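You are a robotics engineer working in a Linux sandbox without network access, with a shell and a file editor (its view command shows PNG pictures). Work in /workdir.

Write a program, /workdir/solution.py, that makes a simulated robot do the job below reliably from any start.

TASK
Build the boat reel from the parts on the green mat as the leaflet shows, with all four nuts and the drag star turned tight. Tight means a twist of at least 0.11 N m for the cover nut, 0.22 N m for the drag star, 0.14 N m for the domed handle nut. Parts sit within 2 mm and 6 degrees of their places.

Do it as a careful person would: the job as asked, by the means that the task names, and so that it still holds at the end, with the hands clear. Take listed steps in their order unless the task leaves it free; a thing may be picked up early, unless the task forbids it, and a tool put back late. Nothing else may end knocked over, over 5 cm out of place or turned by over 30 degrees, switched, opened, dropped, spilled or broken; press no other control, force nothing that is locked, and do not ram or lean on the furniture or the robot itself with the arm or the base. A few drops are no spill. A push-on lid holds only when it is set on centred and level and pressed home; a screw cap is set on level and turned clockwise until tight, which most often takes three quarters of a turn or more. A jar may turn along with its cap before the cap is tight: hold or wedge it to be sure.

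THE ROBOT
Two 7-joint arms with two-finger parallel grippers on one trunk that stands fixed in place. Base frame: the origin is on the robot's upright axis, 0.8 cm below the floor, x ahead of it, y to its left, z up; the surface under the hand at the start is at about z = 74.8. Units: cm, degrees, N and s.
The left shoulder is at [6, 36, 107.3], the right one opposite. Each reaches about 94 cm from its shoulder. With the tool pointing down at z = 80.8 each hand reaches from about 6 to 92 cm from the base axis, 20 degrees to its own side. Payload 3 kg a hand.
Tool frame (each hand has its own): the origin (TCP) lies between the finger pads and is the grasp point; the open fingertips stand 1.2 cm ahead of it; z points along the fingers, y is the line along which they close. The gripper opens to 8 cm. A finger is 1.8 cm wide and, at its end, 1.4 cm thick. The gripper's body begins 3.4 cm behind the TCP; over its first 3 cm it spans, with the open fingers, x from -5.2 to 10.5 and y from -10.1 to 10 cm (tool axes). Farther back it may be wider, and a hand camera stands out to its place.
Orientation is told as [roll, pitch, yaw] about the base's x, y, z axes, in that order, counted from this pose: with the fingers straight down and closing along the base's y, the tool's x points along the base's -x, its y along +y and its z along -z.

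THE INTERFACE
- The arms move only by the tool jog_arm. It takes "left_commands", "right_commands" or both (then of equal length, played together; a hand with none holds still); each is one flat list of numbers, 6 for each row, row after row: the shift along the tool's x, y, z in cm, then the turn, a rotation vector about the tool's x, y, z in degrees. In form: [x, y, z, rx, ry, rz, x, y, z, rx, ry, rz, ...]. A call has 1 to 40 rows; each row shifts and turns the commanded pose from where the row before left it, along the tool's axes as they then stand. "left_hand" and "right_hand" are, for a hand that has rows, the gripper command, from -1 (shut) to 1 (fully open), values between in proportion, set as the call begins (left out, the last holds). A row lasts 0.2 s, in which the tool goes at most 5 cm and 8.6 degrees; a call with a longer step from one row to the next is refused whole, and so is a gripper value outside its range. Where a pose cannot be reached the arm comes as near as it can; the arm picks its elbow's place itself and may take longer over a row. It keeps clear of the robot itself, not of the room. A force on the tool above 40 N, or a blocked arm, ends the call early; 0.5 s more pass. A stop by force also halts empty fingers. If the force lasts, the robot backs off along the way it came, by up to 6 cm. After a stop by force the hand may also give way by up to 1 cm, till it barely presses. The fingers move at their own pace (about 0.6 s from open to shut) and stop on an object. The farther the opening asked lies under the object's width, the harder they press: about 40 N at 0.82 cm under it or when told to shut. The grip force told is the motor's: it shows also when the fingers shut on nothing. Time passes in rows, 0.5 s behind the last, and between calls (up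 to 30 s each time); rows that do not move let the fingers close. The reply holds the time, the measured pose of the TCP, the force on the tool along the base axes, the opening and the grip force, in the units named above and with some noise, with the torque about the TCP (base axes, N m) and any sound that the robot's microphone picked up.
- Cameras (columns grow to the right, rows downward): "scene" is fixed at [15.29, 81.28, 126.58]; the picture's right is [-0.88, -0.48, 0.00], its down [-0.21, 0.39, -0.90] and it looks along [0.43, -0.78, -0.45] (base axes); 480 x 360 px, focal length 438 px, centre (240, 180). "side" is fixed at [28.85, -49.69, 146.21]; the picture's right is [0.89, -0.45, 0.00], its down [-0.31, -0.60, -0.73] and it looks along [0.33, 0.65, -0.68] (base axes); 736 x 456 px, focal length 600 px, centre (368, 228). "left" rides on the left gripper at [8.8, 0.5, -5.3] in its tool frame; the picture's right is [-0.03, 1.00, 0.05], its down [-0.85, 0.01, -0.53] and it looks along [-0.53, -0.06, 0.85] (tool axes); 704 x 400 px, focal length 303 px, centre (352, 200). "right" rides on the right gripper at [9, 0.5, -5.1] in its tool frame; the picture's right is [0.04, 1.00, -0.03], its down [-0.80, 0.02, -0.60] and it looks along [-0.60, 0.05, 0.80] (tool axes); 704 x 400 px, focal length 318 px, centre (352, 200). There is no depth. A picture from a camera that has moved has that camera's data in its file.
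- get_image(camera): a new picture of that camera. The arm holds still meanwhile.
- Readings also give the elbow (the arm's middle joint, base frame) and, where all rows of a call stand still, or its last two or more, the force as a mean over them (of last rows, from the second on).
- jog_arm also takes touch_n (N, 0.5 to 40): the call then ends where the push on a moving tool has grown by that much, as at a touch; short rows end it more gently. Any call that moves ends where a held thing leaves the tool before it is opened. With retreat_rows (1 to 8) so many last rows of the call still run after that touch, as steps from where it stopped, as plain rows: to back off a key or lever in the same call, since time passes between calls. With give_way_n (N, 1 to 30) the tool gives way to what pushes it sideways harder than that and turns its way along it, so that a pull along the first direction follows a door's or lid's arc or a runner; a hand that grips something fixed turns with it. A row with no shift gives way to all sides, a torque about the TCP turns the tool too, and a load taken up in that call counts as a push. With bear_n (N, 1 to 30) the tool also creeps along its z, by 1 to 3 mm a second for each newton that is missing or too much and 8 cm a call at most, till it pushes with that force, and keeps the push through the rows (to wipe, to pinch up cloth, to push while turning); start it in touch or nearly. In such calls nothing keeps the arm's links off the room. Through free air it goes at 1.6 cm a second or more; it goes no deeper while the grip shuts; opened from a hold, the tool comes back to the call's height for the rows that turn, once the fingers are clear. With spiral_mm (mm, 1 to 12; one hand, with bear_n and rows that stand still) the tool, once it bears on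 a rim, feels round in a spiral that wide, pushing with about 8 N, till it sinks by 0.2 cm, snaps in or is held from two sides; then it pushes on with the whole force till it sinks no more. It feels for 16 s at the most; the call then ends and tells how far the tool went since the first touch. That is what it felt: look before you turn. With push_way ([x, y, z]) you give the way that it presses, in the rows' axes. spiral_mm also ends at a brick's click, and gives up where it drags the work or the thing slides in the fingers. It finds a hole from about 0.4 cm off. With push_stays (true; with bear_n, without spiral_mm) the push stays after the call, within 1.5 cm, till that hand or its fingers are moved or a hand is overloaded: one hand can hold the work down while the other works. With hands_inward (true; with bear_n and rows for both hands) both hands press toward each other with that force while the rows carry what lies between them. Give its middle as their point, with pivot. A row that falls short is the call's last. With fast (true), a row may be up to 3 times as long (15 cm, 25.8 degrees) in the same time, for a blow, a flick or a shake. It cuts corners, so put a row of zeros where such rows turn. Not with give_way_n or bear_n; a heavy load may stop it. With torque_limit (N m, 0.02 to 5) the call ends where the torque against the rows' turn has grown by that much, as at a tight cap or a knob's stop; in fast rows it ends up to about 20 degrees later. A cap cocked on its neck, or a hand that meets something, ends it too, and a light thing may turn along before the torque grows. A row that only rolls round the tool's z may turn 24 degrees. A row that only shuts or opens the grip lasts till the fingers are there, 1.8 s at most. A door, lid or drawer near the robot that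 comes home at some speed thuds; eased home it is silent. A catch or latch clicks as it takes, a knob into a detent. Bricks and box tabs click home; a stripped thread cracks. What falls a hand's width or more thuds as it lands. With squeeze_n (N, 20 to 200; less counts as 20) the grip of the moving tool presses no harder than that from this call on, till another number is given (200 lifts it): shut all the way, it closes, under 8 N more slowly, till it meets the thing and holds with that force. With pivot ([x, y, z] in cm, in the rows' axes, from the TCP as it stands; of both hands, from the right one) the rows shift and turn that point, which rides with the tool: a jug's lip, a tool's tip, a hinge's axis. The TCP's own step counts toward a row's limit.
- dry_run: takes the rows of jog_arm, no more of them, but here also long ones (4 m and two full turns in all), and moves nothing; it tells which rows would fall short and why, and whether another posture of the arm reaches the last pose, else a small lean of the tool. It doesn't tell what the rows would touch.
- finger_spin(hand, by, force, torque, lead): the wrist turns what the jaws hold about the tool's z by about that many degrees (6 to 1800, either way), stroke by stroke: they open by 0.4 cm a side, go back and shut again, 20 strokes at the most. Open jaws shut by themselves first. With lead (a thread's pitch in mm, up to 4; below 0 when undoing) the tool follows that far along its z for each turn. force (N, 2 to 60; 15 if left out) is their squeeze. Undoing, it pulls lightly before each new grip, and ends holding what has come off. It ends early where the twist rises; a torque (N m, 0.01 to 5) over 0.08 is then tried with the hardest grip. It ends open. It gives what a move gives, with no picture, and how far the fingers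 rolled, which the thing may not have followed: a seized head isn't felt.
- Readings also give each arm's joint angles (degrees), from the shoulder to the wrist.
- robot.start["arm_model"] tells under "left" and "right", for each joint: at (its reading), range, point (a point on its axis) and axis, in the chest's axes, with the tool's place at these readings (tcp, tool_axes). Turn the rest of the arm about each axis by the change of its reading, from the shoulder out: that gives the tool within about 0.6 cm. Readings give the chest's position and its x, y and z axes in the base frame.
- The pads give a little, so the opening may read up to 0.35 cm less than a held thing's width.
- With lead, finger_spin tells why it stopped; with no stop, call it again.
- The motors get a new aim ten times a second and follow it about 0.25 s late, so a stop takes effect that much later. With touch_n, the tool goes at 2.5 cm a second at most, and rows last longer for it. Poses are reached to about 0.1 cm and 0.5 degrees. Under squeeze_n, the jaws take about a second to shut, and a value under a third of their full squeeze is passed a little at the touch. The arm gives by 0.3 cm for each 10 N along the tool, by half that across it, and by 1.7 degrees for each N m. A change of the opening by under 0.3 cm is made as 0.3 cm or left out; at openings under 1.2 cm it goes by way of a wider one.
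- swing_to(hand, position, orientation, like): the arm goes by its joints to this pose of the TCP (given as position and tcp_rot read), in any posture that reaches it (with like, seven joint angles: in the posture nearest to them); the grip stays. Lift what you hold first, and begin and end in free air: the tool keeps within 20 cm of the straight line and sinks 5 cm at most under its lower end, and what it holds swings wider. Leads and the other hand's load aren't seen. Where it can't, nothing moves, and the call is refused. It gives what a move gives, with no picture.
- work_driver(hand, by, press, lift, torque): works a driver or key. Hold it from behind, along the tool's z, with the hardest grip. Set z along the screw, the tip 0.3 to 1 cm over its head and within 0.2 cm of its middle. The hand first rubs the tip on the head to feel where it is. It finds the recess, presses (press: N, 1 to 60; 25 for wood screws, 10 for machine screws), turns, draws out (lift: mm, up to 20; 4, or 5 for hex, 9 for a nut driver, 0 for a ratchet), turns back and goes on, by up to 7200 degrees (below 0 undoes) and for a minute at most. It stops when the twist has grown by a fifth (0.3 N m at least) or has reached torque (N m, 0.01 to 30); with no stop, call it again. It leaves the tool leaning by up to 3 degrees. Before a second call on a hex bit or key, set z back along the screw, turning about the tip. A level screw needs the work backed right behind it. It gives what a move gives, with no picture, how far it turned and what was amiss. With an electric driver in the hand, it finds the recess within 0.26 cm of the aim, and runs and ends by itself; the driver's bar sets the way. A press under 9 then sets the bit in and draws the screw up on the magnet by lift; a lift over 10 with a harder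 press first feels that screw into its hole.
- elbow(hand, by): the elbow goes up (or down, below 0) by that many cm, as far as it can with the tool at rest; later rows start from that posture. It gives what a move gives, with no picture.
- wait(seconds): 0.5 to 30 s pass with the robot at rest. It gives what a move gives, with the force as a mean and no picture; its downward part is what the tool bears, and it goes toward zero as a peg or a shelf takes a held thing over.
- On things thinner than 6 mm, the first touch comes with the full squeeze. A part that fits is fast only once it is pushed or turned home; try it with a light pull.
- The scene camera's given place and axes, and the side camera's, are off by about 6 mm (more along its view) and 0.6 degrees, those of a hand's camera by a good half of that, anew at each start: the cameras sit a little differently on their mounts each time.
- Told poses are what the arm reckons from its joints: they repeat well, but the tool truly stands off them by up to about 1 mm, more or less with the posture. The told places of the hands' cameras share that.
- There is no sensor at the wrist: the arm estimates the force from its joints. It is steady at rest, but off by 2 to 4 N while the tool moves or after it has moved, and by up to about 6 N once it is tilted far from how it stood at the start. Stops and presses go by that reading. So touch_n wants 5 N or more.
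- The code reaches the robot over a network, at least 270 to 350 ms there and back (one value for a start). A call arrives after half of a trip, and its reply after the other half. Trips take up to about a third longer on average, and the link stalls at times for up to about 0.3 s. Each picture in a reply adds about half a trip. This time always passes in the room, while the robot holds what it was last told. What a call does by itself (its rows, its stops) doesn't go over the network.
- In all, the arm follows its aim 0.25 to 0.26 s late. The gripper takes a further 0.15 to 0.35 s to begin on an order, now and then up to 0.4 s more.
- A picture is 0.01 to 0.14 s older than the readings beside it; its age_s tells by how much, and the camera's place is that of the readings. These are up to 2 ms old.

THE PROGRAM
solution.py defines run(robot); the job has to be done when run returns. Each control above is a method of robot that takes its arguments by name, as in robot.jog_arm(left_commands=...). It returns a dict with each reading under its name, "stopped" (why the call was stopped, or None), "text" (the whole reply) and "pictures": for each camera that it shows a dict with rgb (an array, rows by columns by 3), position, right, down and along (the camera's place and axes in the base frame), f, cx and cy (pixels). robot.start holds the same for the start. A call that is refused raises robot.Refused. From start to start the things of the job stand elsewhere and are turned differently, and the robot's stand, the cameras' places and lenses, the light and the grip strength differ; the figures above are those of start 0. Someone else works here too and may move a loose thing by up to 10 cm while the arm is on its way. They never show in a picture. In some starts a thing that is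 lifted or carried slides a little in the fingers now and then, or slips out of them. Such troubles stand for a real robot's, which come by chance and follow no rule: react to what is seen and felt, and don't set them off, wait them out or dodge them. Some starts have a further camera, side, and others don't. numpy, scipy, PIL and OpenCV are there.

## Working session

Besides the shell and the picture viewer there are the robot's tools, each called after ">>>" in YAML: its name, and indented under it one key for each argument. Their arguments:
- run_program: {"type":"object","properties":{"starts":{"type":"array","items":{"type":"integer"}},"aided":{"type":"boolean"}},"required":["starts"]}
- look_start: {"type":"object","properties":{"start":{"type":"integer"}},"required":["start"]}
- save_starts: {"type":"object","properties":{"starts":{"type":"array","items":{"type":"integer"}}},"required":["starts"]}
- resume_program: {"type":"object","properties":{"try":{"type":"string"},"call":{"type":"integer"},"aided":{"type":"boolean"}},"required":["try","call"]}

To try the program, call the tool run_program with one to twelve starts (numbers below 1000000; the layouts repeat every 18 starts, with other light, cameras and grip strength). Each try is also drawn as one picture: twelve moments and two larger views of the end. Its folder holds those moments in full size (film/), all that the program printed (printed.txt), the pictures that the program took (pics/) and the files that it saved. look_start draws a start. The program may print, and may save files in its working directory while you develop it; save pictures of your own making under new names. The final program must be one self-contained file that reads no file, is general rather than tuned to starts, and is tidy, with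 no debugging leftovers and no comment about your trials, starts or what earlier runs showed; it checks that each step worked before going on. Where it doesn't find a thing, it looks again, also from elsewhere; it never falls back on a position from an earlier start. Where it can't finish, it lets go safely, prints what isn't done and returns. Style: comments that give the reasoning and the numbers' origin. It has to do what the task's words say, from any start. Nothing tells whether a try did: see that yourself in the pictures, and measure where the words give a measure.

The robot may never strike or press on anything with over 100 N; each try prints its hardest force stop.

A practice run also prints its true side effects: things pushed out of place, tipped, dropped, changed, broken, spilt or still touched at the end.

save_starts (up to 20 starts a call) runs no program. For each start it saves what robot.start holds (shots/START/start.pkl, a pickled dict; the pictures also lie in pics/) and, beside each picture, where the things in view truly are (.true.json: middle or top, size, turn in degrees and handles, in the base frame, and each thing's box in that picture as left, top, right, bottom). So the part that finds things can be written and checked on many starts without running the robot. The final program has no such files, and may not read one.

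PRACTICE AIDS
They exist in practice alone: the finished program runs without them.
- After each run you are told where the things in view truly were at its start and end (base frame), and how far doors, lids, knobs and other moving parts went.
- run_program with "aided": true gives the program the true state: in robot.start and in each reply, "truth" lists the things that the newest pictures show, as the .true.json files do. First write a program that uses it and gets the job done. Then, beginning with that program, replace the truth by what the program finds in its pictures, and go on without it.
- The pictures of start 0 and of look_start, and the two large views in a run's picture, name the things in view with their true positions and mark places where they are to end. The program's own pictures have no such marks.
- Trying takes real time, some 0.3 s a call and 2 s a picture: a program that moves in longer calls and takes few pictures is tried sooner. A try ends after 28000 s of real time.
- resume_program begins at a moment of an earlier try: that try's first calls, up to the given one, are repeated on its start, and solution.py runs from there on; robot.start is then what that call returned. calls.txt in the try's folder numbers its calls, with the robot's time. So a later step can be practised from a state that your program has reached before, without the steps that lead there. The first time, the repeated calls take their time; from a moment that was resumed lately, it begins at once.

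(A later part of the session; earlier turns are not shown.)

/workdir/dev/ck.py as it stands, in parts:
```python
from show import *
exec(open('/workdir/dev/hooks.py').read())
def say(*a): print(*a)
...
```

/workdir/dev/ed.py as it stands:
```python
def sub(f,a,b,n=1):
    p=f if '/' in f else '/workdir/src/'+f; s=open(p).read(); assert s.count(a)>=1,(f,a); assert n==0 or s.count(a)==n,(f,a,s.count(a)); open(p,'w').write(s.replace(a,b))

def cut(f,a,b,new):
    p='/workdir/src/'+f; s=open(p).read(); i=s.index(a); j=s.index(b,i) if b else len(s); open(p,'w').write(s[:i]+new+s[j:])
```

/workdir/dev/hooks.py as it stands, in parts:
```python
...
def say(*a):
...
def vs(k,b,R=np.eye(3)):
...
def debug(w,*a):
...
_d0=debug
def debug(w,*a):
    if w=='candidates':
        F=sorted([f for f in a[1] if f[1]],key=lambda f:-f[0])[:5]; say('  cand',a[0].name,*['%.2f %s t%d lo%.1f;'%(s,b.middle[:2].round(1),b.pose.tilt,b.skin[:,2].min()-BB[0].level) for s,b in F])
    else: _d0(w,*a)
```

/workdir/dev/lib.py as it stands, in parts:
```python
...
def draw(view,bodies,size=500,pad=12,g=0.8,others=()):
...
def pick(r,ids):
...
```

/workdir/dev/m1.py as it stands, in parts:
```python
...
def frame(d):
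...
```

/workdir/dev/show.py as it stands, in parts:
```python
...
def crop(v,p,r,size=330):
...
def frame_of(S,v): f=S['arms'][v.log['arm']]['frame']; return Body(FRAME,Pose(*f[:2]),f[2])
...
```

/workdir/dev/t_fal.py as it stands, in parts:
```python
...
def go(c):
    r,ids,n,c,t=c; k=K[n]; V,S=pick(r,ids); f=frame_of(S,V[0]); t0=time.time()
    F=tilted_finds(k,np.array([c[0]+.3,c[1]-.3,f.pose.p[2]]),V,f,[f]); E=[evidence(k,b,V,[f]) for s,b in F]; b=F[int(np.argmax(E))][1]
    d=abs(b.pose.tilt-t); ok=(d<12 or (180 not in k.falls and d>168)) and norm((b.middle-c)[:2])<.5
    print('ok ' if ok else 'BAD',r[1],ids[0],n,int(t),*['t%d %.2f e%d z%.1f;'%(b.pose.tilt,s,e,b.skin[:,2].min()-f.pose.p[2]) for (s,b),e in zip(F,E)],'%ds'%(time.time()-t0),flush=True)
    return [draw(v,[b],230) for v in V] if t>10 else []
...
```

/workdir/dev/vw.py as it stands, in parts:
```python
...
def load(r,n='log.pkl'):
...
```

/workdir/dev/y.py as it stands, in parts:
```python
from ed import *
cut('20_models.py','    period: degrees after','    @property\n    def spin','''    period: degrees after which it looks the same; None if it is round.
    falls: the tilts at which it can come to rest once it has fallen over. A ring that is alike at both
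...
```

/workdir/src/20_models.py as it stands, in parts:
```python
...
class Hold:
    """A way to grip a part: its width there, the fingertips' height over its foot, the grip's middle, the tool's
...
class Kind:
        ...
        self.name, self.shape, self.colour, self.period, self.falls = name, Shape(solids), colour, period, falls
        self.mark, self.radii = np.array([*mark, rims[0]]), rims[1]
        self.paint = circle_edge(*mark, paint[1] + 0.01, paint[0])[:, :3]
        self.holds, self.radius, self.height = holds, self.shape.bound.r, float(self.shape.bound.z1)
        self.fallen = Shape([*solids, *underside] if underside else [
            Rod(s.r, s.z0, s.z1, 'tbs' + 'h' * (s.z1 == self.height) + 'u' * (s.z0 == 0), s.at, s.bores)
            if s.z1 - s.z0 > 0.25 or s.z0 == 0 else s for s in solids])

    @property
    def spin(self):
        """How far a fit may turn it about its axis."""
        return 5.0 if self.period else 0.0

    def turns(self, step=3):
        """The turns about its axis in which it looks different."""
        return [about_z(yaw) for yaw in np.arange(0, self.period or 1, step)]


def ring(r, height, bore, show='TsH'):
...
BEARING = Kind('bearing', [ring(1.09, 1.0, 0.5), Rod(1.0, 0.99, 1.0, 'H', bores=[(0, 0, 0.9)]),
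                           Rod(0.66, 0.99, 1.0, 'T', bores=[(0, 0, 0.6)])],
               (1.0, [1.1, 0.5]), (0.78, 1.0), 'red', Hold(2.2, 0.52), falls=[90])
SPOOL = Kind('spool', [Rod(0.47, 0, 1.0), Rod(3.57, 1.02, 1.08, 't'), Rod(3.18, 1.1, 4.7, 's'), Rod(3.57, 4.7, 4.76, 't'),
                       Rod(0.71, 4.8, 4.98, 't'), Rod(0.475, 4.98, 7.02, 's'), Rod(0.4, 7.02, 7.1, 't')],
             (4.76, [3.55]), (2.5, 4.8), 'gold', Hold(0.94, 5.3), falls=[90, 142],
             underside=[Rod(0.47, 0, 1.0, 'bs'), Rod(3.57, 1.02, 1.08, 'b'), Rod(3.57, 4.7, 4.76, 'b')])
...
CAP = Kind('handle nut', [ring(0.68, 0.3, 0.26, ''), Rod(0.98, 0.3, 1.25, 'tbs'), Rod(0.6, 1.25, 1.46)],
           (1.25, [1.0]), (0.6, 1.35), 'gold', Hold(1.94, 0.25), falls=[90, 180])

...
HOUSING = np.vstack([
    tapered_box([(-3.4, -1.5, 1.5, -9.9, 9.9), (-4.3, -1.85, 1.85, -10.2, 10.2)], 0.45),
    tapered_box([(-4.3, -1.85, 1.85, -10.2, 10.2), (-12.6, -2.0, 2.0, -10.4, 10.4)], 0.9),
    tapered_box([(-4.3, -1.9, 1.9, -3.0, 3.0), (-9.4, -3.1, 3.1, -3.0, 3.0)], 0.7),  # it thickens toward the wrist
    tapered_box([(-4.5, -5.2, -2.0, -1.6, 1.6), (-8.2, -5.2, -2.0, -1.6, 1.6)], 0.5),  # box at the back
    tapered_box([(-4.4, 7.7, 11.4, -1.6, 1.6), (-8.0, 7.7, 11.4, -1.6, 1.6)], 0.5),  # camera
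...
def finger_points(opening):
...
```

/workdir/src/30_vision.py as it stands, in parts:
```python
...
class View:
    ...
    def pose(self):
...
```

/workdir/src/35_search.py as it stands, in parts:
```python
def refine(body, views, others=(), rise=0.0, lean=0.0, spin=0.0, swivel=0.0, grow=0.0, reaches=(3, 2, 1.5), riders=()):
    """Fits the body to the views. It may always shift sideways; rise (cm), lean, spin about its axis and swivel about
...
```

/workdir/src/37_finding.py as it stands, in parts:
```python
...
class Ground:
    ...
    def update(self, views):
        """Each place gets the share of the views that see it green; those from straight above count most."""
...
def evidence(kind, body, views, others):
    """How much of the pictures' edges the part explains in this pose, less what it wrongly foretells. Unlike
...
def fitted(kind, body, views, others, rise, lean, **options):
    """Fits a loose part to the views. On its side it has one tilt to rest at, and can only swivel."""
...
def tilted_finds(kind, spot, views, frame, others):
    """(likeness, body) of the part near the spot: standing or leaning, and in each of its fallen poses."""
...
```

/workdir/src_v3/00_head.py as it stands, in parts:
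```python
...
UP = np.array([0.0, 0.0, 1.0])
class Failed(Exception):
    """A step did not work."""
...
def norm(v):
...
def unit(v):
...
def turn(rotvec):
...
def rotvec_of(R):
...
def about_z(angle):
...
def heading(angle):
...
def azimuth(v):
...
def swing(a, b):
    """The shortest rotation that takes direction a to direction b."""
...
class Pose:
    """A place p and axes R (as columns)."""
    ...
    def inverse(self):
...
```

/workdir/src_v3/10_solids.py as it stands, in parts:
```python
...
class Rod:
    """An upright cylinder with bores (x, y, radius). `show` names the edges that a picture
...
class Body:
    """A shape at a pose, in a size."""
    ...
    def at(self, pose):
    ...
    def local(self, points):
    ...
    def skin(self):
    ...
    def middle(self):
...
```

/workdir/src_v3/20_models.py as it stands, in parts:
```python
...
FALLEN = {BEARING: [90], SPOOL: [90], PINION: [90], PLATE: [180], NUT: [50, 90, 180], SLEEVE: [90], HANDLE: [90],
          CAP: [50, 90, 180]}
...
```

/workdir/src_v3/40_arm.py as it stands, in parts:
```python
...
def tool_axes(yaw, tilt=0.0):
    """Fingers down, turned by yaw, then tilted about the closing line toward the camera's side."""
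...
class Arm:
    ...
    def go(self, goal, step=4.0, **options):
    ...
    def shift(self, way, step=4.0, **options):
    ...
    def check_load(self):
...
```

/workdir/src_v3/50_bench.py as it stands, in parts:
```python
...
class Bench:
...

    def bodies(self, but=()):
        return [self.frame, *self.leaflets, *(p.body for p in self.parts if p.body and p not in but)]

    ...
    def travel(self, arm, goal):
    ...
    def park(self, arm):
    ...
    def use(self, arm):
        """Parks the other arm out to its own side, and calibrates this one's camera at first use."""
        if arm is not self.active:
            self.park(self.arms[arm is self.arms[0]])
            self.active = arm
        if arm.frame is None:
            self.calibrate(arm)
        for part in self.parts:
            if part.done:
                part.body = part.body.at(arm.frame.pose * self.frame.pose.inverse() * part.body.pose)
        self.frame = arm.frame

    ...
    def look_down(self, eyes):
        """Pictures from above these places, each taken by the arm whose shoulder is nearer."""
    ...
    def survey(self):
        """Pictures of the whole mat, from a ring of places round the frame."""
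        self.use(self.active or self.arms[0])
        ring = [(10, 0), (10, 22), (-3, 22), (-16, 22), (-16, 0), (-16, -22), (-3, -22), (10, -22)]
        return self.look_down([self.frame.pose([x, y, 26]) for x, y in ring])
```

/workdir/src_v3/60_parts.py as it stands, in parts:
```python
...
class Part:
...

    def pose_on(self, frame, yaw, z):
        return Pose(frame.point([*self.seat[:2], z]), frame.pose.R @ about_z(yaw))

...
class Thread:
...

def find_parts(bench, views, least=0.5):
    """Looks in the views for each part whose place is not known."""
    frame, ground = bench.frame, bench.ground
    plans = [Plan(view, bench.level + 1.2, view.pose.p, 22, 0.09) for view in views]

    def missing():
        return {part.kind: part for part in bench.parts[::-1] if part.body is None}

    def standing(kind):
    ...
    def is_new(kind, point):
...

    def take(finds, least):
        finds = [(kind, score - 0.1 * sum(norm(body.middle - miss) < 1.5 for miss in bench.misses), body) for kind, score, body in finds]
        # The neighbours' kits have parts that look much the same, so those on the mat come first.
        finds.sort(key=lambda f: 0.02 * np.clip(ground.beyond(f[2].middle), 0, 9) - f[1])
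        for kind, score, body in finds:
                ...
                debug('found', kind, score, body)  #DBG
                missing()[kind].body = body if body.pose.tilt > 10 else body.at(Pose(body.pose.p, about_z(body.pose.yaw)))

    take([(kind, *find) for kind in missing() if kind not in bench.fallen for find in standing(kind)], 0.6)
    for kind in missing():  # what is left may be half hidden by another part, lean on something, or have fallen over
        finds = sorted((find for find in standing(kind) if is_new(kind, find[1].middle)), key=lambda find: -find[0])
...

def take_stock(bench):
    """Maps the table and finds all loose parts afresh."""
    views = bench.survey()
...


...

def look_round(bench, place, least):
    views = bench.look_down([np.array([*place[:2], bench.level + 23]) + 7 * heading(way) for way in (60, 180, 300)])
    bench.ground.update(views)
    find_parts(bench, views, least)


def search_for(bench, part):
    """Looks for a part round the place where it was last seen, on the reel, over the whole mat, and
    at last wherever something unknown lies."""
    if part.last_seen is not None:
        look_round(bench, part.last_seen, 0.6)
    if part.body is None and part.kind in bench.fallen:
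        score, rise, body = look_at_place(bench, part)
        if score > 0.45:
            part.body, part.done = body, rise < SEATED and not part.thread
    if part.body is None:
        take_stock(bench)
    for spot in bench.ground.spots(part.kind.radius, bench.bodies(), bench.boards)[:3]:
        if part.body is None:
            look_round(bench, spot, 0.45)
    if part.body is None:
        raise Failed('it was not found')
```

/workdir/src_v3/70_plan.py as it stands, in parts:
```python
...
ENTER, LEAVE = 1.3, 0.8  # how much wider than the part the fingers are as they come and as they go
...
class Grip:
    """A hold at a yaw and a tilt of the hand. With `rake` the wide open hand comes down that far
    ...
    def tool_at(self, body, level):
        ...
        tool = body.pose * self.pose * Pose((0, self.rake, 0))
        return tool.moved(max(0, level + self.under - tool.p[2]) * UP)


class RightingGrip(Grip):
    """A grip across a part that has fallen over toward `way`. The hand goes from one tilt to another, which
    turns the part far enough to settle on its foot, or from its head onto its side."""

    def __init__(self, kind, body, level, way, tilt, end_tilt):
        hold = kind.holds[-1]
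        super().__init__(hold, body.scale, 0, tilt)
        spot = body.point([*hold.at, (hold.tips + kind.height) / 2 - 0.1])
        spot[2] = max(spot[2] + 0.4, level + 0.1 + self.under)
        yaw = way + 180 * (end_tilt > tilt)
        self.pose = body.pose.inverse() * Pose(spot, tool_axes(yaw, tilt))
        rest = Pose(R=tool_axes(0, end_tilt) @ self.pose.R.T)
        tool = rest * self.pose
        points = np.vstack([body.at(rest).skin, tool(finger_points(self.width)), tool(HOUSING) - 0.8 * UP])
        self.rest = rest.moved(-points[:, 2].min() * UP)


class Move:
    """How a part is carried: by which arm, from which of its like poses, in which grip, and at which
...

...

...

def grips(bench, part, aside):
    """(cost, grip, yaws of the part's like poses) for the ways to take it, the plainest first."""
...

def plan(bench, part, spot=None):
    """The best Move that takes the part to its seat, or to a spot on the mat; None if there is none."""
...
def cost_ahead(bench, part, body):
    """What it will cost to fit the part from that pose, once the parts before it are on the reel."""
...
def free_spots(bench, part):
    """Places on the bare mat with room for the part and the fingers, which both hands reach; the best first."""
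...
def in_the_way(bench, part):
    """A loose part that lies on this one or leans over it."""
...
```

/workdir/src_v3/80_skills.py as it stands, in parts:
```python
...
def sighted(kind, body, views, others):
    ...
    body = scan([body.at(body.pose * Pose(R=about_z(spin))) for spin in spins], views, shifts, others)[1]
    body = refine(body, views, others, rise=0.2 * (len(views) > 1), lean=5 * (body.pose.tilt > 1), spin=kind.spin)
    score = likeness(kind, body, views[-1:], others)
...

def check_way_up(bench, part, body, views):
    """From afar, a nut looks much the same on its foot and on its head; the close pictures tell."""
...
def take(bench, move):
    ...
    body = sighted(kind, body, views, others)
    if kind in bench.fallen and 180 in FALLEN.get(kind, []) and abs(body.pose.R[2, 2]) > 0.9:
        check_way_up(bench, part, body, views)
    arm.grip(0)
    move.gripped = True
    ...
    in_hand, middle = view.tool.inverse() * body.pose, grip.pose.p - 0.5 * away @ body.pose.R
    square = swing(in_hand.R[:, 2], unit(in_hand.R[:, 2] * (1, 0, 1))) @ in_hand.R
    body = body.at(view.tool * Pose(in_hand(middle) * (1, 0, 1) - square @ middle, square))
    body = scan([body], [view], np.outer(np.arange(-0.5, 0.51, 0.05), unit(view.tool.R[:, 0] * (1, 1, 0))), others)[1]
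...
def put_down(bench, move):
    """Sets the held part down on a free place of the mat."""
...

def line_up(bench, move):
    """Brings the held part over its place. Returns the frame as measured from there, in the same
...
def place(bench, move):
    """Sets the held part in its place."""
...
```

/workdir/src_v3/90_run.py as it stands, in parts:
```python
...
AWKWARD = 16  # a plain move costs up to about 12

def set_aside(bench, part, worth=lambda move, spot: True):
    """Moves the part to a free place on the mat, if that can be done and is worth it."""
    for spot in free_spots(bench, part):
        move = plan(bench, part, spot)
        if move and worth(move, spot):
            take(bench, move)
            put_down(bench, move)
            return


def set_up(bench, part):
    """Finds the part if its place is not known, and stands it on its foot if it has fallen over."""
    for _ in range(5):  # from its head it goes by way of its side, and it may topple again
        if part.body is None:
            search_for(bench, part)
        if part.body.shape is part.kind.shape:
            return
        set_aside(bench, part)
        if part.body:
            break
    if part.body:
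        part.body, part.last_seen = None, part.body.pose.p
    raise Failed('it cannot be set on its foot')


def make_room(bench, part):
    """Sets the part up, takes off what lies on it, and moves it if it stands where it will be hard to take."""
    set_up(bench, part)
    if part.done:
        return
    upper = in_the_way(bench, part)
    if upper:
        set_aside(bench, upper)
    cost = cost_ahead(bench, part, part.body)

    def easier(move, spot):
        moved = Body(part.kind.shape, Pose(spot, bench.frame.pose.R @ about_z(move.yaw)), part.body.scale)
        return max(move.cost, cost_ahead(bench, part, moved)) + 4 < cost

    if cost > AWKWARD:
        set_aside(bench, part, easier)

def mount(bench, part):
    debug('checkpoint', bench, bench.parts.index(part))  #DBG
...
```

```bash
cd /workdir/dev; cat show.py; sed -i 's/b=F\[int(np.argmax(E))\]\[1\]/b=F[int(np.argmax([max(e,0)*s for e,(s,_) in zip(E,F)]))][1]/' t_fal.py; time python3 t_fal.py "c[2]=='handle nut'"
```

```text
from lib import *
import sys
K={k.name:k for k in ALLK}
def crop(v,p,r,size=330):
    c=v.project(p); w=int(2*r*v.f/norm(v.pose.p-p)); im=zoom(v.rgb,int(c[0]-w/2),int(c[1]-w/2),w,w,size/w,.8,False); cv2.putText(im,str(v.id),(2,14),0,.5,(255,0,0),1); return im
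def fits(v): return [Body(K[n].shape,Pose(p,R),s) for w,n,p,R,s in v.log.get('fit',[]) if w!='found']
def frame_of(S,v): f=S['arms'][v.log['arm']]['frame']; return Body(FRAME,Pose(*f[:2]),f[2])
if __name__=='__main__':
    V,S=runviews(eval(sys.argv[1])); ids=eval(sys.argv[2])
    if len(sys.argv)>3: a=eval(sys.argv[3]); sv('a',[crop(V[i],frame_of(S,V[i]).point(a[:3]),a[3]) for i in ids],4)
    else: sv('a',[draw(V[i],fits(V[i])[-1:],330) if fits(V[i]) else crop(V[i],V[i].tool.p,4) for i in ids],4)
ok  10 42 handle nut 180 t0 0.83 e126 z-0.0; t89 0.36 e30 z-0.4; t180 0.71 e185 z0.0; 1s
ok  10 36 handle nut 180 t0 0.86 e132 z-0.0; t89 0.44 e39 z-0.2; t180 0.72 e188 z-0.0; 1s
BAD 10 49 handle nut 0 t0 0.83 e99 z-0.0; t89 0.47 e25 z-0.5; t180 0.69 e134 z-0.1; 0s
ok  14 50 handle nut 90 t0 0.52 e63 z0.4; t89 0.53 e84 z0.1; t180 0.37 e57 z0.4; 1s
ok  18 45 handle nut 0 t0 0.85 e130 z-0.0; t89 0.41 e38 z-0.0; t180 0.57 e131 z0.1; 1s
ok  23 92 handle nut 90 t0 0.53 e63 z0.0; t89 0.53 e76 z0.0; t180 0.42 e73 z0.1; 1s
ok  3 36 handle nut 0 t0 0.85 e131 z0.1; t89 0.40 e34 z0.1; t180 0.55 e127 z0.4; 1s
BAD 71 106 handle nut 0 t0 0.87 e101 z0.2; t89 0.40 e31 z0.1; t180 0.69 e132 z0.6; 0s
ok  71 94 handle nut 0 t0 0.85 e131 z-0.0; t89 0.45 e30 z-0.2; t180 0.59 e139 z-0.0; 1s
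real	0m6.172s
user	0m10.332s
sys	0m0.337s
```

```bash
cd /workdir/dev; cat > t1.py <<'E'
from show import *
C=[c for c in pickle.load(open('/tmp/fal.pkl','rb')) if c[2]=='handle nut']
out=[]
for r,ids,n,c,t in [C[i] for i in (0,2,7,3,5)]:
    V,S=pick(r,ids); out+=[crop(v,np.array(c),1.8,200) for v in V]
    f=frame_of(S,V[0]); F=tilted_finds(CAP,np.array([c[0]+.3,c[1]-.3,f.pose.p[2]]),V,f,[f])
    out+=[draw(V[0],[Body(CAP.fallen,b.pose,b.scale)],200) for s,b in F]
sv('a',out,6)
E
python3 t1.py
```

```text
(no output)
```

View /workdir/v/a.png

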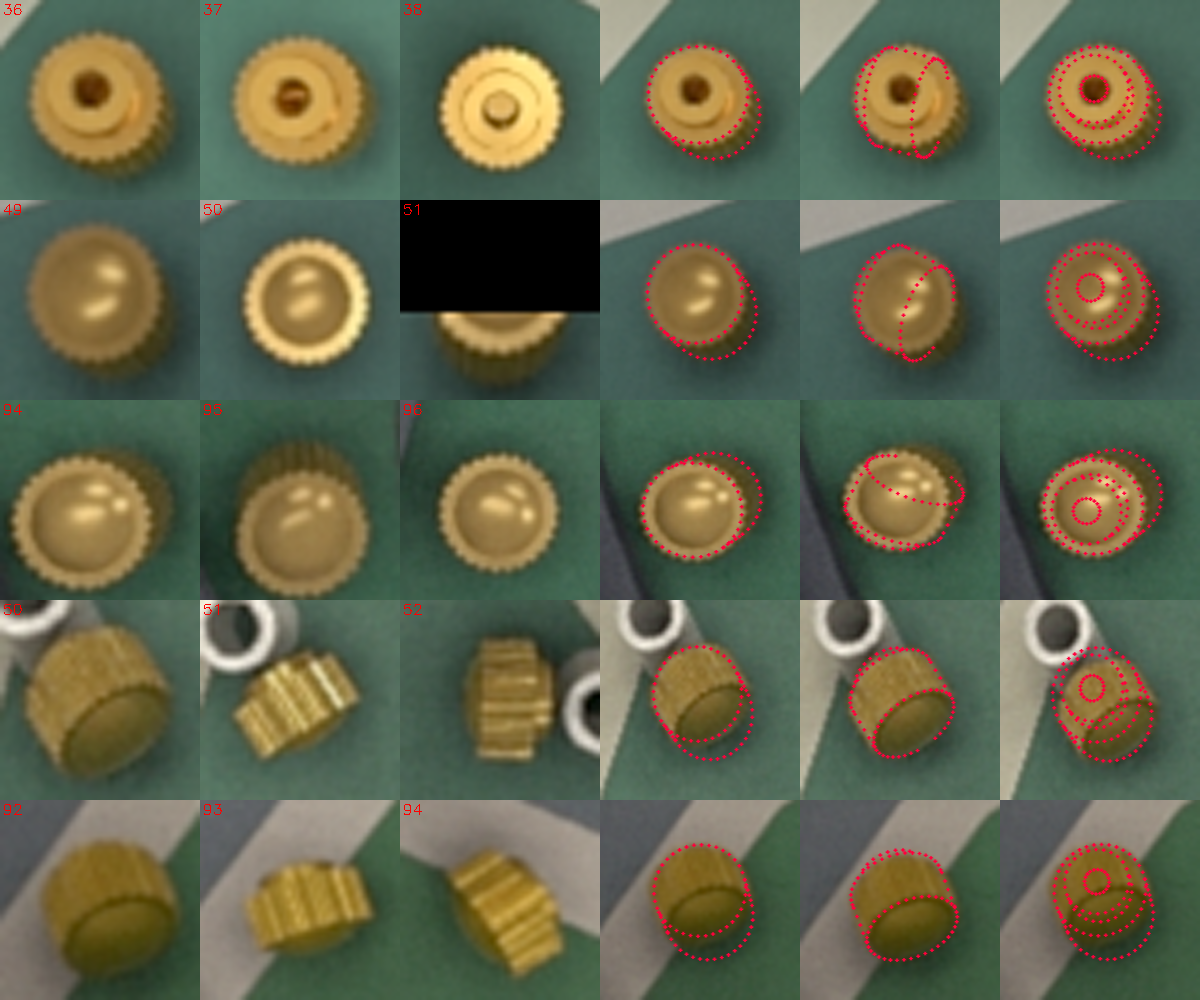

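```bash
cd /workdir/dev; cat > t1.py <<'E'
from ed import *
sub('20_models.py',"""(1.25, [1.0]), (0.6, 1.35), 'gold', Hold(1.94, 0.25), falls=[90, 180])""","""(1.25, [1.0]), (0.6, 1.35), 'gold', Hold(1.94, 0.25), falls=[90, 180],
           underside=[ring(0.68, 0.3, 0.26, 'bsu'), Rod(0.76, 1.25, 1.26, 't')])""")
E
python3 t1.py; time python3 t_fal.py "c[2]!='handle'"
```

```text
ok  66 82 cover nut 0 t0 0.74 e107 z-0.1; t42 0.62 e85 z-0.2; t89 0.27 e12 z0.5; t180 0.43 e71 z0.2; 1s
ok  66 144 spacer sleeve 0 t0 0.87 e172 z0.2; t89 0.31 e19 z-0.2; 0s
ok  70 59 pinion 0 t0 0.78 e92 z0.1; t89 0.39 e26 z-0.3; 0s
ok  10 36 handle nut 180 t0 0.86 e155 z-0.0; t89 0.40 e35 z-0.1; t180 0.76 e186 z0.0; 1s
ok  10 42 handle nut 180 t0 0.83 e151 z-0.0; t89 0.39 e31 z0.0; t180 0.73 e176 z0.0; 1s
ok  10 49 handle nut 0 t0 0.83 e130 z-0.0; t89 0.38 e1 z-0.5; t180 0.71 e126 z-0.1; 0s
ok  63 138 drag star 0 t0 0.72 e321 z-0.0; t179 0.70 e325 z0.2; 8s
ok  10 56 cover nut 40 t0 0.60 e76 z-0.1; t42 0.86 e161 z-0.1; t89 0.34 e13 z-0.3; t180 0.43 e74 z0.1; 1s
ok  10 112 spacer sleeve 90 t0 0.29 e23 z-0.3; t89 0.73 e131 z-0.0; 1s
ok  10 64 cover nut 90 t0 0.42 e50 z-0.1; t42 0.47 e51 z-0.2; t89 0.43 e75 z0.0; t180 0.41 e66 z0.4; 1s
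ok  14 24 pressure plate 0 t0 0.80 e279 z-0.0; t179 0.83 e212 z-0.7; 1s
ok  14 43 spacer sleeve 180 t0 0.81 e155 z0.1; t89 0.30 e21 z-0.3; 1s
ok  14 50 handle nut 90 t0 0.52 e68 z0.4; t89 0.46 e97 z0.1; t180 0.36 e51 z0.4; 1s
ok  14 31 ratchet wheel 0 t2 0.74 e100 z-0.1; t174 0.54 e59 z-0.2; 4s
ok  14 87 ratchet wheel 0 t0 0.72 e103 z-0.1; t178 0.50 e45 z-0.1; 4s
ok  16 24 spool 142 t37 0.77 e403 z-0.0; t89 0.19 e-18 z0.5; t141 0.85 e407 z-0.0; 4s
ok  16 48 pinion 90 t0 -0.06 e18 z0.2; t89 0.59 e73 z0.4; 0s
ok  16 86 spacer sleeve 180 t0 0.89 e176 z0.1; t89 0.37 e29 z0.9; 0s
ok  18 24 pressure plate 0 t0 0.80 e265 z0.0; t178 0.81 e208 z-0.6; 1s
ok  16 36 ratchet wheel 0 t4 0.70 e89 z0.0; t176 0.52 e51 z0.1; 5s
ok  18 38 spacer sleeve 180 t0 0.88 e150 z-0.1; t89 0.39 e18 z1.0; 0s
ok  18 45 handle nut 0 t0 0.85 e170 z-0.0; t89 0.40 e33 z-0.0; t180 0.60 e129 z0.1; 1s
ok  18 52 bearing 90 t0 0.27 e54 z0.4; t89 0.65 e121 z0.1; 1s
ok  18 31 drag star 180 t1 0.70 e276 z-0.3; t177 0.79 e347 z-0.1; 6s
ok  2 36 bearing 0 t0 0.92 e308 z-0.2; t89 0.36 e47 z1.0; 1s
ok  2 24 ratchet wheel 0 t3 0.72 e101 z-0.1; t176 0.50 e45 z-0.2; 4s
ok  2 43 spacer sleeve 90 t0 0.32 e17 z0.1; t89 0.69 e127 z-0.1; 0s
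ok  2 51 spacer sleeve 180 t0 0.86 e172 z-0.0; t89 0.32 e26 z-0.3; 0s
ok  23 24 pressure plate 0 t0 0.76 e255 z0.1; t177 0.81 e204 z-0.6; 1s
BAD 2 58 cover nut 46 t0 -0.29 e-54 z-0.2; t41 -0.03 e-47 z1.2; t89 0.05 e-16 z0.0; t180 -0.07 e-81 z-0.2; 1s
ok  23 92 handle nut 90 t0 0.53 e78 z0.0; t89 0.49 e92 z-0.0; t180 0.43 e68 z0.1; 1s
ok  25 40 ratchet wheel 180 t4 0.55 e34 z-0.2; t174 0.65 e63 z-0.2; 3s
ok  25 63 ratchet wheel 180 t1 0.57 e30 z-0.1; t178 0.65 e58 z-0.2; 2s
ok  3 36 handle nut 0 t0 0.85 e158 z0.1; t89 0.40 e34 z0.1; t180 0.59 e122 z0.1; 1s
ok  3 43 pinion 180 t0 0.76 e109 z0.2; t89 0.33 e14 z0.8; 0s
BAD 4 36 cover nut 180 t0 0.81 e132 z-0.3; t42 0.61 e85 z-0.1; t89 0.39 e15 z-0.2; t180 0.66 e155 z-0.1; 1s
ok  4 43 cover nut 0 t0 0.88 e148 z-0.3; t42 0.66 e99 z-0.1; t89 0.40 e26 z-0.3; t180 0.53 e110 z0.1; 1s
ok  4 24 spool 17 t16 0.79 e458 z-0.2; t89 0.14 e-92 z0.5; t141 0.42 e102 z-0.1; 4s
ok  4 50 bearing 0 t0 0.92 e323 z-0.2; t89 0.35 e21 z0.0; 1s
ok  4 57 pinion 180 t0 0.73 e77 z0.1; t89 0.41 e12 z0.4; 0s
ok  47 24 spool 0 t0 0.83 e453 z-0.0; t89 0.11 e-106 z0.6; t141 0.40 e66 z-0.0; 4s
ok  47 47 pinion 0 t0 0.75 e109 z-0.0; t89 0.44 e32 z0.1; 0s
ok  47 36 drag star 34 t33 0.59 e183 z0.0; t172 0.23 e1 z0.8; 8s
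ok  47 66 cover nut 90 t0 0.34 e35 z-0.1; t42 0.43 e38 z-0.3; t89 0.40 e77 z0.0; t180 0.33 e34 z0.3; 1s
ok  47 126 spacer sleeve 180 t0 0.88 e158 z-0.1; t89 0.30 e19 z0.1; 0s
ok  47 47 drag star 0 t1 0.75 e274 z-0.1; t179 0.73 e277 z0.2; 5s
ok  55 24 pressure plate 180 t2 0.71 e246 z0.5; t178 0.92 e247 z-0.1; 1s
ok  55 36 pressure plate 180 t0 0.71 e252 z0.6; t179 0.92 e247 z-0.0; 0s
ok  71 36 pinion 90 t0 -0.01 e37 z0.2; t89 0.62 e114 z0.2; 0s
ok  71 24 ratchet wheel 0 t1 0.72 e91 z-0.0; t176 0.53 e54 z-0.1; 3s
ok  71 36 ratchet wheel 0 t1 0.71 e95 z0.1; t176 0.51 e46 z0.0; 3s
ok  71 106 spacer sleeve 0 t0 0.89 e173 z0.1; t89 0.34 e25 z0.2; 0s
ok  71 94 handle nut 0 t0 0.85 e169 z-0.0; t89 0.39 e14 z-0.1; t180 0.63 e140 z0.0; 1s
ok  71 106 handle nut 0 t0 0.87 e134 z0.2; t89 0.39 e31 z0.3; t180 0.71 e126 z0.6; 0s
real	1m2.231s
user	2m1.004s
sys	0m0.579s
```

```bash
cd /workdir/dev; cat > t1.py <<'E'
from ed import *
cut('60_parts.py',"    for kind in missing():  # what is left may be half","def take_stock",'''    rest = []
    for kind in missing():  # what is left may be half hidden by another part, lean on something, or have fallen over
        finds = sorted((find for find in standing(kind) if is_new(kind, find[1].middle)), key=lambda find: -find[0])
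        spots = [place_under(bench, body) for _, body in finds[:2 if kind.radius > 2 else 4]]
        spots += [spot for spot in ground.spots(kind.radius, bench.bodies(), bench.boards)
                  if all(norm(spot - old) > 0.7 for old in spots)][:3 if kind.radius > 2 else 5]
        for spot in spots:
            finds += tilted_finds(kind, spot, views, frame, bench.bodies())
        debug('candidates', kind, finds)  #DBG
        rest += [(kind, score - 0.3 * floating(bench, body), body) for score, body in finds]
    take(rest, least)


''')
sub('60_parts.py',"def find_parts(bench, views, least=0.5):",'''def place_under(bench, body):
    """The place from which the search for a part's pose looks 1.1 cm up: the table, unless it lies on the reel."""
    foot = body.skin[:, 2].min()
    return np.array([*body.middle[:2], bench.level if foot < bench.level + 2.1 else foot - 0.5])


def floating(bench, body):
    """Up to 0.3 for a fit that does not rest on the table, which makes it less likely."""
    return np.clip(abs(body.skin[:, 2].min() - bench.level) - 0.25, 0, 0.3)


def find_parts(bench, views, least=0.5):''')
cut('60_parts.py',"def look_round","def search_for",'''def look_round(bench, place, least):
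    views = bench.look_down([np.array([*place[:2], bench.level + 23]) + 7 * heading(way) for way in (60, 180, 300)])
    bench.ground.update(views)
    find_parts(bench, views, least)


def see_how_it_lies(bench, part):
    """From afar, a part looks much the same on its foot and on its head; closer pictures from three sides tell."""
    kind, spot = part.kind, place_under(bench, part.body)
    views = bench.look_down([spot + (16 + kind.radius) * UP + 6 * heading(way) for way in (60, 180, 300)])
    others, finds = bench.bodies([part]), []
    for score, body in tilted_finds(kind, spot, views, bench.frame, others):
        weight = max(score, 0) ** 0.3 * (0.95 if body.pose.tilt > 10 else 1) * (1 - 0.4 * floating(bench, body))
        finds.append((weight * evidence(kind, body, views, others), score, body))
    debug('lies', kind, views, finds)  #DBG
    _, score, body = max(finds, key=lambda find: find[0], default=(0, 0, None))
    if score > 0.3:
        part.body = levelled(body)


''')
sub('60_parts.py',"missing()[kind].body = body if body.pose.tilt > 10 else body.at(Pose(body.pose.p, about_z(body.pose.yaw)))","missing()[kind].body = levelled(body)")
sub('60_parts.py',"def place_under(bench, body):",'''def levelled(body):
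    """A fitted lean of a few degrees is noise."""
    return body if body.pose.tilt > 10 else body.at(Pose(body.pose.p, about_z(body.pose.yaw)))


def place_under(bench, body):''')
cut('80_skills.py',"def check_way_up","def take(","")
sub('80_skills.py',"""    if kind in bench.fallen and 180 in FALLEN.get(kind, []) and abs(body.pose.R[2, 2]) > 0.9:
        check_way_up(bench, part, body, views)
""","")
sub('80_skills.py',"body = refine(body, views, others, rise=0.2 * (len(views) > 1), lean=5 * (body.pose.tilt > 1), spin=kind.spin)","body = fitted(kind, body, views, others, rise=0.2 * (len(views) > 1), lean=5 * (1 < body.pose.tilt < 179))")
sub('90_run.py',"""            search_for(bench, part)
        if part.body.shape is""","""            search_for(bench, part)
        if part.kind in bench.fallen and part.kind.falls and norm((bench.frame.local(part.body.pose.p) - part.seat)[:2]) > 0.5:
            see_how_it_lies(bench, part)
        if part.body.shape is""")
sub('60_parts.py',"""    return body if body.pose.tilt > 10 else body.at(Pose(body.pose.p, about_z(body.pose.yaw)))""","""    axis = body.pose.R[:, 2]
    return body if 10 < body.pose.tilt < 170 else body.at(Pose(body.pose.p, swing(axis, np.sign(axis[2]) * UP) @ body.pose.R))""")
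sub('/workdir/dev/hooks.py',"    else: _d0(w,*a)","""    elif w=='lies':
        say('  lies',a[0].name,[v.id for v in a[1]],*['%d %.2f t%d lo%.1f;'%(e,s,b.pose.tilt,b.skin[:,2].min()-BB[0].level) for e,s,b in a[2]],a[2] and vs(a[0],max(a[2],key=lambda f:f[0])[2]))
    else: _d0(w,*a)""")
E
python3 t1.py; cat e14.py | head -50
```

```text
def run(robot):
    VERBOSE[0]=True
    robot=Spy(robot); A=[Arm(robot,'left'),Arm(robot,'right')]
    for a,roll in zip(A,(45,45)):
        a.go(Pose((45,45*a.side,108),tool_axes(0)),rest=1)
    for a,roll in zip(A,(45,45)):
        a.go(Pose((50,8*a.side,105),tool_axes(90*a.side,90)@about_z(roll)),rest=1); a.lift_elbow(); a.grip(3); print(a.joints,a.posture(a.pose)[1:])
    A[0].go(Pose((50,0,105),A[0].aim.R),1,rest=1)
    for y in (6,4,3,2,1.5,1):
        A[1].go(Pose((50,-y,105),A[1].aim.R),.5,rest=1,touch_n=6)
    A[1].look(); A[0].look(); robot.get_image(camera='scene')
```

```bash
cd /workdir/dev; cat > t1.py <<'E'
from ed import *
cut('70_plan.py',"class RightingGrip(Grip):","class Move:",'''class RightingGrip(Grip):
    """A grip at a point of a part that has fallen over. The hand goes from one tilt to another, which turns
    the part far enough to settle on its foot, or from its head onto its side."""

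    def __init__(self, body, width, point, level, yaw, tilt, end_tilt):
        super().__init__(Hold(width, 0), body.scale, 0, tilt)
        self.pose = body.pose.inverse() * Pose([*point[:2], max(point[2] + 0.4, level + 0.1 + self.under)], tool_axes(yaw, tilt))
        rest = Pose(R=tool_axes(0, end_tilt) @ self.pose.R.T)
        tool = rest * self.pose
        points = np.vstack([body.at(rest).skin, tool(finger_points(self.width)), tool(HOUSING) - 0.8 * UP])
        self.rest = rest.moved(-points[:, 2].min() * UP)


''')
sub('70_plan.py','''        return tool.moved(max(0, level + self.under - tool.p[2]) * UP)
''','''        return tool.moved(max(0, level + self.under - tool.p[2]) * UP)

    def overturned(self, height):
        """Makes this the grip for the same part lying on its head."""
        self.rest = Pose(height * UP, turn([180, 0, 0]))
        self.pose = self.rest * self.pose
        return self
''')
cut('70_plan.py',"def grips(bench, part, aside):","def plan(",'''def righting_grips(bench, part):
    """(cost, grip) for the ways to raise a part that has fallen over, or else to move it to where that can be done."""
    kind, body, hold = part.kind, part.body, part.kind.holds[-1]
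    way, point = azimuth(body.pose.R[:, 2]), body.point([*hold.at, (hold.tips + kind.height) / 2 - 0.1])
    if kind is SPOOL and body.pose.tilt > 120:  # only the short end of its shaft is free
        point = body.pose.p
    ways = range(0, 360, 20) if body.pose.tilt > 170 else [way, way + 180] if kind.falls == [90] else [way]
    # With its tips on the table, the hand can tilt from about -22 to 46 degrees.
    tilts = [(-20, 54), (-14, 56), (46, -28), (-6, 60), (38, -30), (2, 66), (30, -34)]
    found = [(2 * cost, RightingGrip(body, hold.width, point, bench.level, way + 180 * (end > tilt), tilt, end))
             for cost, (tilt, end) in enumerate(tilts) for way in ways]
    across = [(hold.width, yaw % 360) for way in ways for yaw in (way, way + 180)]
    endways = [(kind.height, way + side) for side in (-90, 90) if kind.radius < 1.2 and 80 < body.pose.tilt < 100]
    for (width, yaw), tilt, off in itertools.product({*across, *endways}, (0, 12, -12, 24, 38), (0, 0.45, -0.45)):
        middle = (point if width == hold.width else body.middle) + off * heading(yaw)
        found.append((12 + abs(tilt) / 12 + 4 * abs(off), RightingGrip(body, width, middle, bench.level, yaw, tilt, tilt)))
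    return found


def grips(bench, part, aside):
    """(cost, grip, yaws of the part's like poses) for the ways to take it, the plainest first."""
    kind, scale, fallen, found = part.kind, part.body.scale, part.body.shape is part.kind.fallen, []
    if fallen and not kind.flat:
        return [(cost, grip, [0]) for cost, grip in righting_grips(bench, part)]
    for hold in kind.holds[-1:] if fallen else kind.holds if aside else kind.holds[:1]:
        if hold.closing or kind.period in (180, 360):
            likes, closing = range(0, 360, kind.period), hold.closing or range(0, 360, 10)
        else:  # a round part has a like pose for each way that the hand may come
            likes, closing = range(0, 360, kind.period or 10), [0]
        rake = (7.9 - ENTER - hold.width * scale) / 2
        rakes = (0, rake, -rake) if aside and kind.radius < 2 and not hold.sink else [0]
        for tilt, yaw, rake in itertools.product((0, 6, -6, 12, -12, 18, -18, 24, 30, 38, 46), closing, rakes):
            # A tilt leaves less of the pads on the part; one below 0 also lowers the camera toward its level.
            cost = max(tilt / 12, -tilt / 6) ** 1.5 + 5 * bool(rake) + 2 * (hold is not kind.holds[0])
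            grip = Grip(hold, scale, yaw, tilt, rake)
            if aside or tilt == 0 or kind is not BEARING:  # the bearing needs a straight push
                found.append((cost, grip.overturned(kind.height * scale) if fallen else grip, likes))
    return sorted(found, key=lambda f: f[0])


''')
sub('20_models.py','''    @property
    def spin(self):''','''    @property
    def flat(self):
        """Whether it cannot rest on its side, but has a wrong way up."""
        return self.falls == [180]

    @property
    def spin(self):''')
sub('80_skills.py',"    square = swing(in_hand.R[:, 2], unit(in_hand.R[:, 2] * (1, 0, 1))) @ in_hand.R\n","""    axis = in_hand.R[:, 2]
    square = swing(axis, unit(axis * ((0, 1, 0) if abs(axis[1]) > 0.7 else (1, 0, 1)))) @ in_hand.R
""")
sub('80_skills.py',"def line_up(bench, move):",'''def pass_over(bench, move):
    """Turns the held flat part over: the hands meet level in mid air, fingers crossed at right angles, and the
    other one takes it from the far side. Returns that hand's Move."""
    part, giver, taker = move.part, move.arm, bench.other(move.arm)
    kind, scale, middle = part.kind, move.body.scale, np.array([50, 0, bench.level + 31])
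    level = {arm: Pose(middle, tool_axes(90 * arm.side, 90) @ about_z(45)) for arm in bench.arms}
    ready = {arm: Pose(middle + (-4, 36 * arm.side, 2), tool_axes(0)) for arm in bench.arms}
    held, hold = level[giver] * giver.load.pose, kind.holds[0]
    choices = [(held * Pose(R=like), Grip(hold, scale, yaw, 0))
               for like in kind.turns(kind.period or 1, 360) for yaw in hold.closing or range(0, 360, 10)]
    held, grip = min(choices, key=lambda choice: norm(rotvec_of((choice[0] * choice[1].pose).R @ level[taker].R.T)))
    level[taker] = held * grip.pose * Pose((0, 0, hold.sink))
    for arm in (giver, taker):
        bench.travel(arm, ready[arm])
    taker.grip(grip.opening)
    try:
        met = all(arm.go(level[arm] * Pose((0, 0, -8)), rest=1) for arm in (giver, taker)) and giver.go(level[giver], 2.0, rest=1)
        giver.check_load()
        if not (met and any(taker.go(level[taker], 0.5, touch_n=10, rest=1) for _ in range(2))):
            raise Failed('the hands did not come together')
        taker.grip(0)
        if abs(taker.opening - grip.width) > 0.45:
            taker.grip(grip.opening)
            raise Failed('the other hand did not close on it')
        giver.grip(move.grip.opening)
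        giver.load, taker.load = None, Body(kind.shape, level[taker].inverse() * held, scale)
        bench.move = Move(part, taker, taker.load.at(held), grip, 0, 0, 0)
        bench.move.gripped = True
    finally:
        for arm in (giver, taker):
            arm.shift(-8 * arm.pose.R[:, 2], 2.0)
            arm.go(ready[arm], rest=1)
        bench.park(bench.other(bench.move.arm))
        bench.use(bench.move.arm)
    return bench.move


def line_up(bench, move):''')
sub('80_skills.py',"""    choices = [(held * Pose(R=like), Grip(hold, scale, yaw, 0))
               for like in kind.turns(kind.period or 1, 360) for yaw in hold.closing or range(0, 360, 10)]""","""    choices = [(held * Pose(R=about_z(like)), Grip(hold, scale, yaw, 0))
               for like in range(0, 360, kind.period or 10) for yaw in hold.closing or [0]]""")
sub('50_bench.py',"self.park(self.arms[arm is self.arms[0]])","self.park(self.other(arm))")
sub('50_bench.py',"    def bodies(self, but=()):","""    def other(self, arm):
        return self.arms[arm is self.arms[0]]

    def bodies(self, but=()):""")
cut('90_run.py',"def set_aside","def mount",'''def set_aside(bench, part, worth=lambda move, spot: True):
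    """Moves the part to a free place on the mat; False if that cannot be done or is not worth it."""
    for spot in free_spots(bench, part):
        move = plan(bench, part, spot)
        if move and worth(move, spot):
            take(bench, move)
            if part.kind.flat and move.body.pose.tilt > 90 and move.grip.tilt == 0:
                move = pass_over(bench, move)
            put_down(bench, move)
            return True
    return False


def clear_round(bench, part):
    """Sets aside the loose part that crowds this one most; False if there is none."""
    def room(other):
        return norm((other.body.middle - part.body.middle)[:2]) - part.kind.radius - other.kind.radius - other.kind.height

    near = [other for other in bench.parts if other is not part and other.body and not other.done and room(other) < 2.5]
    return any(set_aside(bench, other) for other in sorted(near, key=room))


def set_up(bench, part):
    """Finds the part if its place is not known, and stands it on its foot if it has fallen over."""
    for _ in range(7):  # it may have to be freed and moved first, goes from its head by way of its side, and may topple again
        if part.body is None:
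            search_for(bench, part)
        if part.kind in bench.fallen and part.kind.falls and norm((bench.frame.local(part.body.pose.p) - part.seat)[:2]) > 0.5:
            see_how_it_lies(bench, part)
        if part.body.shape is part.kind.shape:
            return
        if not (set_aside(bench, part) or clear_round(bench, part)):
            break
    part.forget()
    raise Failed('it cannot be set on its foot')


def make_room(bench, part):
    """Sets the part up, takes off what lies on it, and moves it if it stands where it will be hard to take."""
    set_up(bench, part)
    if part.done:
        return
    upper = in_the_way(bench, part)
    if upper:
        set_aside(bench, upper)
    cost = cost_ahead(bench, part, part.body)

    def easier(move, spot):
        moved = Body(part.kind.shape, Pose(spot, bench.frame.pose.R @ about_z(move.yaw)), part.body.scale)
        return max(move.cost, cost_ahead(bench, part, moved)) + 4 < cost

    if cost > AWKWARD and not set_aside(bench, part, easier) and cost == np.inf and clear_round(bench, part):
        set_aside(bench, part)


''')
sub('90_run.py',"        part.body, part.last_seen = None, part.body.pose.p\n        raise Failed('no hand","        part.forget()\n        raise Failed('no hand")
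sub('60_parts.py',"    def pose_on(self, frame, yaw, z):","""    def forget(self):
        if self.body:
            self.body, self.last_seen = None, self.body.pose.p

    def pose_on(self, frame, yaw, z):""")
sub('50_bench.py',"""        return self.look_down([self.frame.pose([x, y, 26]) for x, y in ring])""","""        views = self.look_down([self.frame.pose([x, y, 26]) for x, y in ring])
        if self.other(self.active).frame is None:
            self.use(self.other(self.active))
        return views""")
E
python3 t1.py; ./b.sh full.py drop.py d1.py; for s in 10 47 2; do cat ../runs/028_start$s/printed.txt | head -30; done
```

```text
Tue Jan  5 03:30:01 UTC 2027
== bridge h5 t1 [46.   8.3  3.5] t0 -> ok [49.5 27.1  3.5] t0 calls 67 91
FAILED bridge no plan
FAILED bridge no plan
no drop handle no plan
FAILED handle nut the fingers did not close on it
FAILED handle nut it slipped out of the fingers
== handle nut h3 t54 [ 52.2 -17.4   0.7] t180 -> ok [40.6 16.5  0.6] t0 calls 107 152
FAILED cover nut it is not where it was seen before
FAILED cover nut the right hand found no way
FAILED cover nut the right hand found no way
FAILED cover nut the right hand found no way
== cover nut h3 t46 [45.5  7.9  0.7] t40 -> GAVE UP [ 51.  -14.3   0.8] t90 calls 168 291
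FAILED spacer sleeve it slipped out of the fingers
== spacer sleeve h3 t35 [42.6  9.6  0.6] t90 -> ok [ 15.9   6.2 -68.1] t90 calls 307 342
== spool h5 t13 [50.7 12.5  3.4] t0 -> ok [60.  47.4  3.4] t0 calls 68 94
FAILED drag star the hand met something on the way down to it
FAILED drag star the hand met something on the way down to it
FAILED drag star the hand met something on the way down to it
FAILED drag star the hand met something on the way down to it
== drag star h12 t11 [63.5 14.1  1.2] t34 -> GAVE UP [63.5 14.1  1.2] t34 calls 110 141
== pinion h1 t38 [58.6  6.4  0.7] t0 -> ok [58.6  6.4  0.7] t0 calls 158 166
FAILED cover nut it is not where it was seen before
FAILED cover nut it cannot be set on its foot
FAILED cover nut it cannot be set on its foot
FAILED cover nut it cannot be set on its foot
FAILED cover nut it cannot be set on its foot
== cover nut h3 t42 [58.3 40.8  0.5] t0 -> GAVE UP [58.3 40.8  0.5] t0 calls 213 337
== spacer sleeve h3 t41 [55.   8.3  0.8] t180 -> ok [55.   8.3  0.8] t180 calls 354 364
FAILED  no plan
FAILED  no plan
no drop handle no plan
== ratchet wheel h5 t10 [54.8 -4.1  0.2] t0 -> ok [ 56.2 -14.7   0.1] t0 calls 66 94
== bearing h6 t50 [43.6 -8.6  0.4] t0 -> ok [43.6 -8.6  0.5] t0 calls 110 119
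== spacer sleeve h6 t40 [48.5 -4.6  0.8] t90 -> ok [46.3 11.   0.8] t180 calls 134 168
== cover nut h1 t45 [47.5 -4.2  3. ] t46 -> ok [47.5 -4.2  2.9] t46 calls 185 195
```

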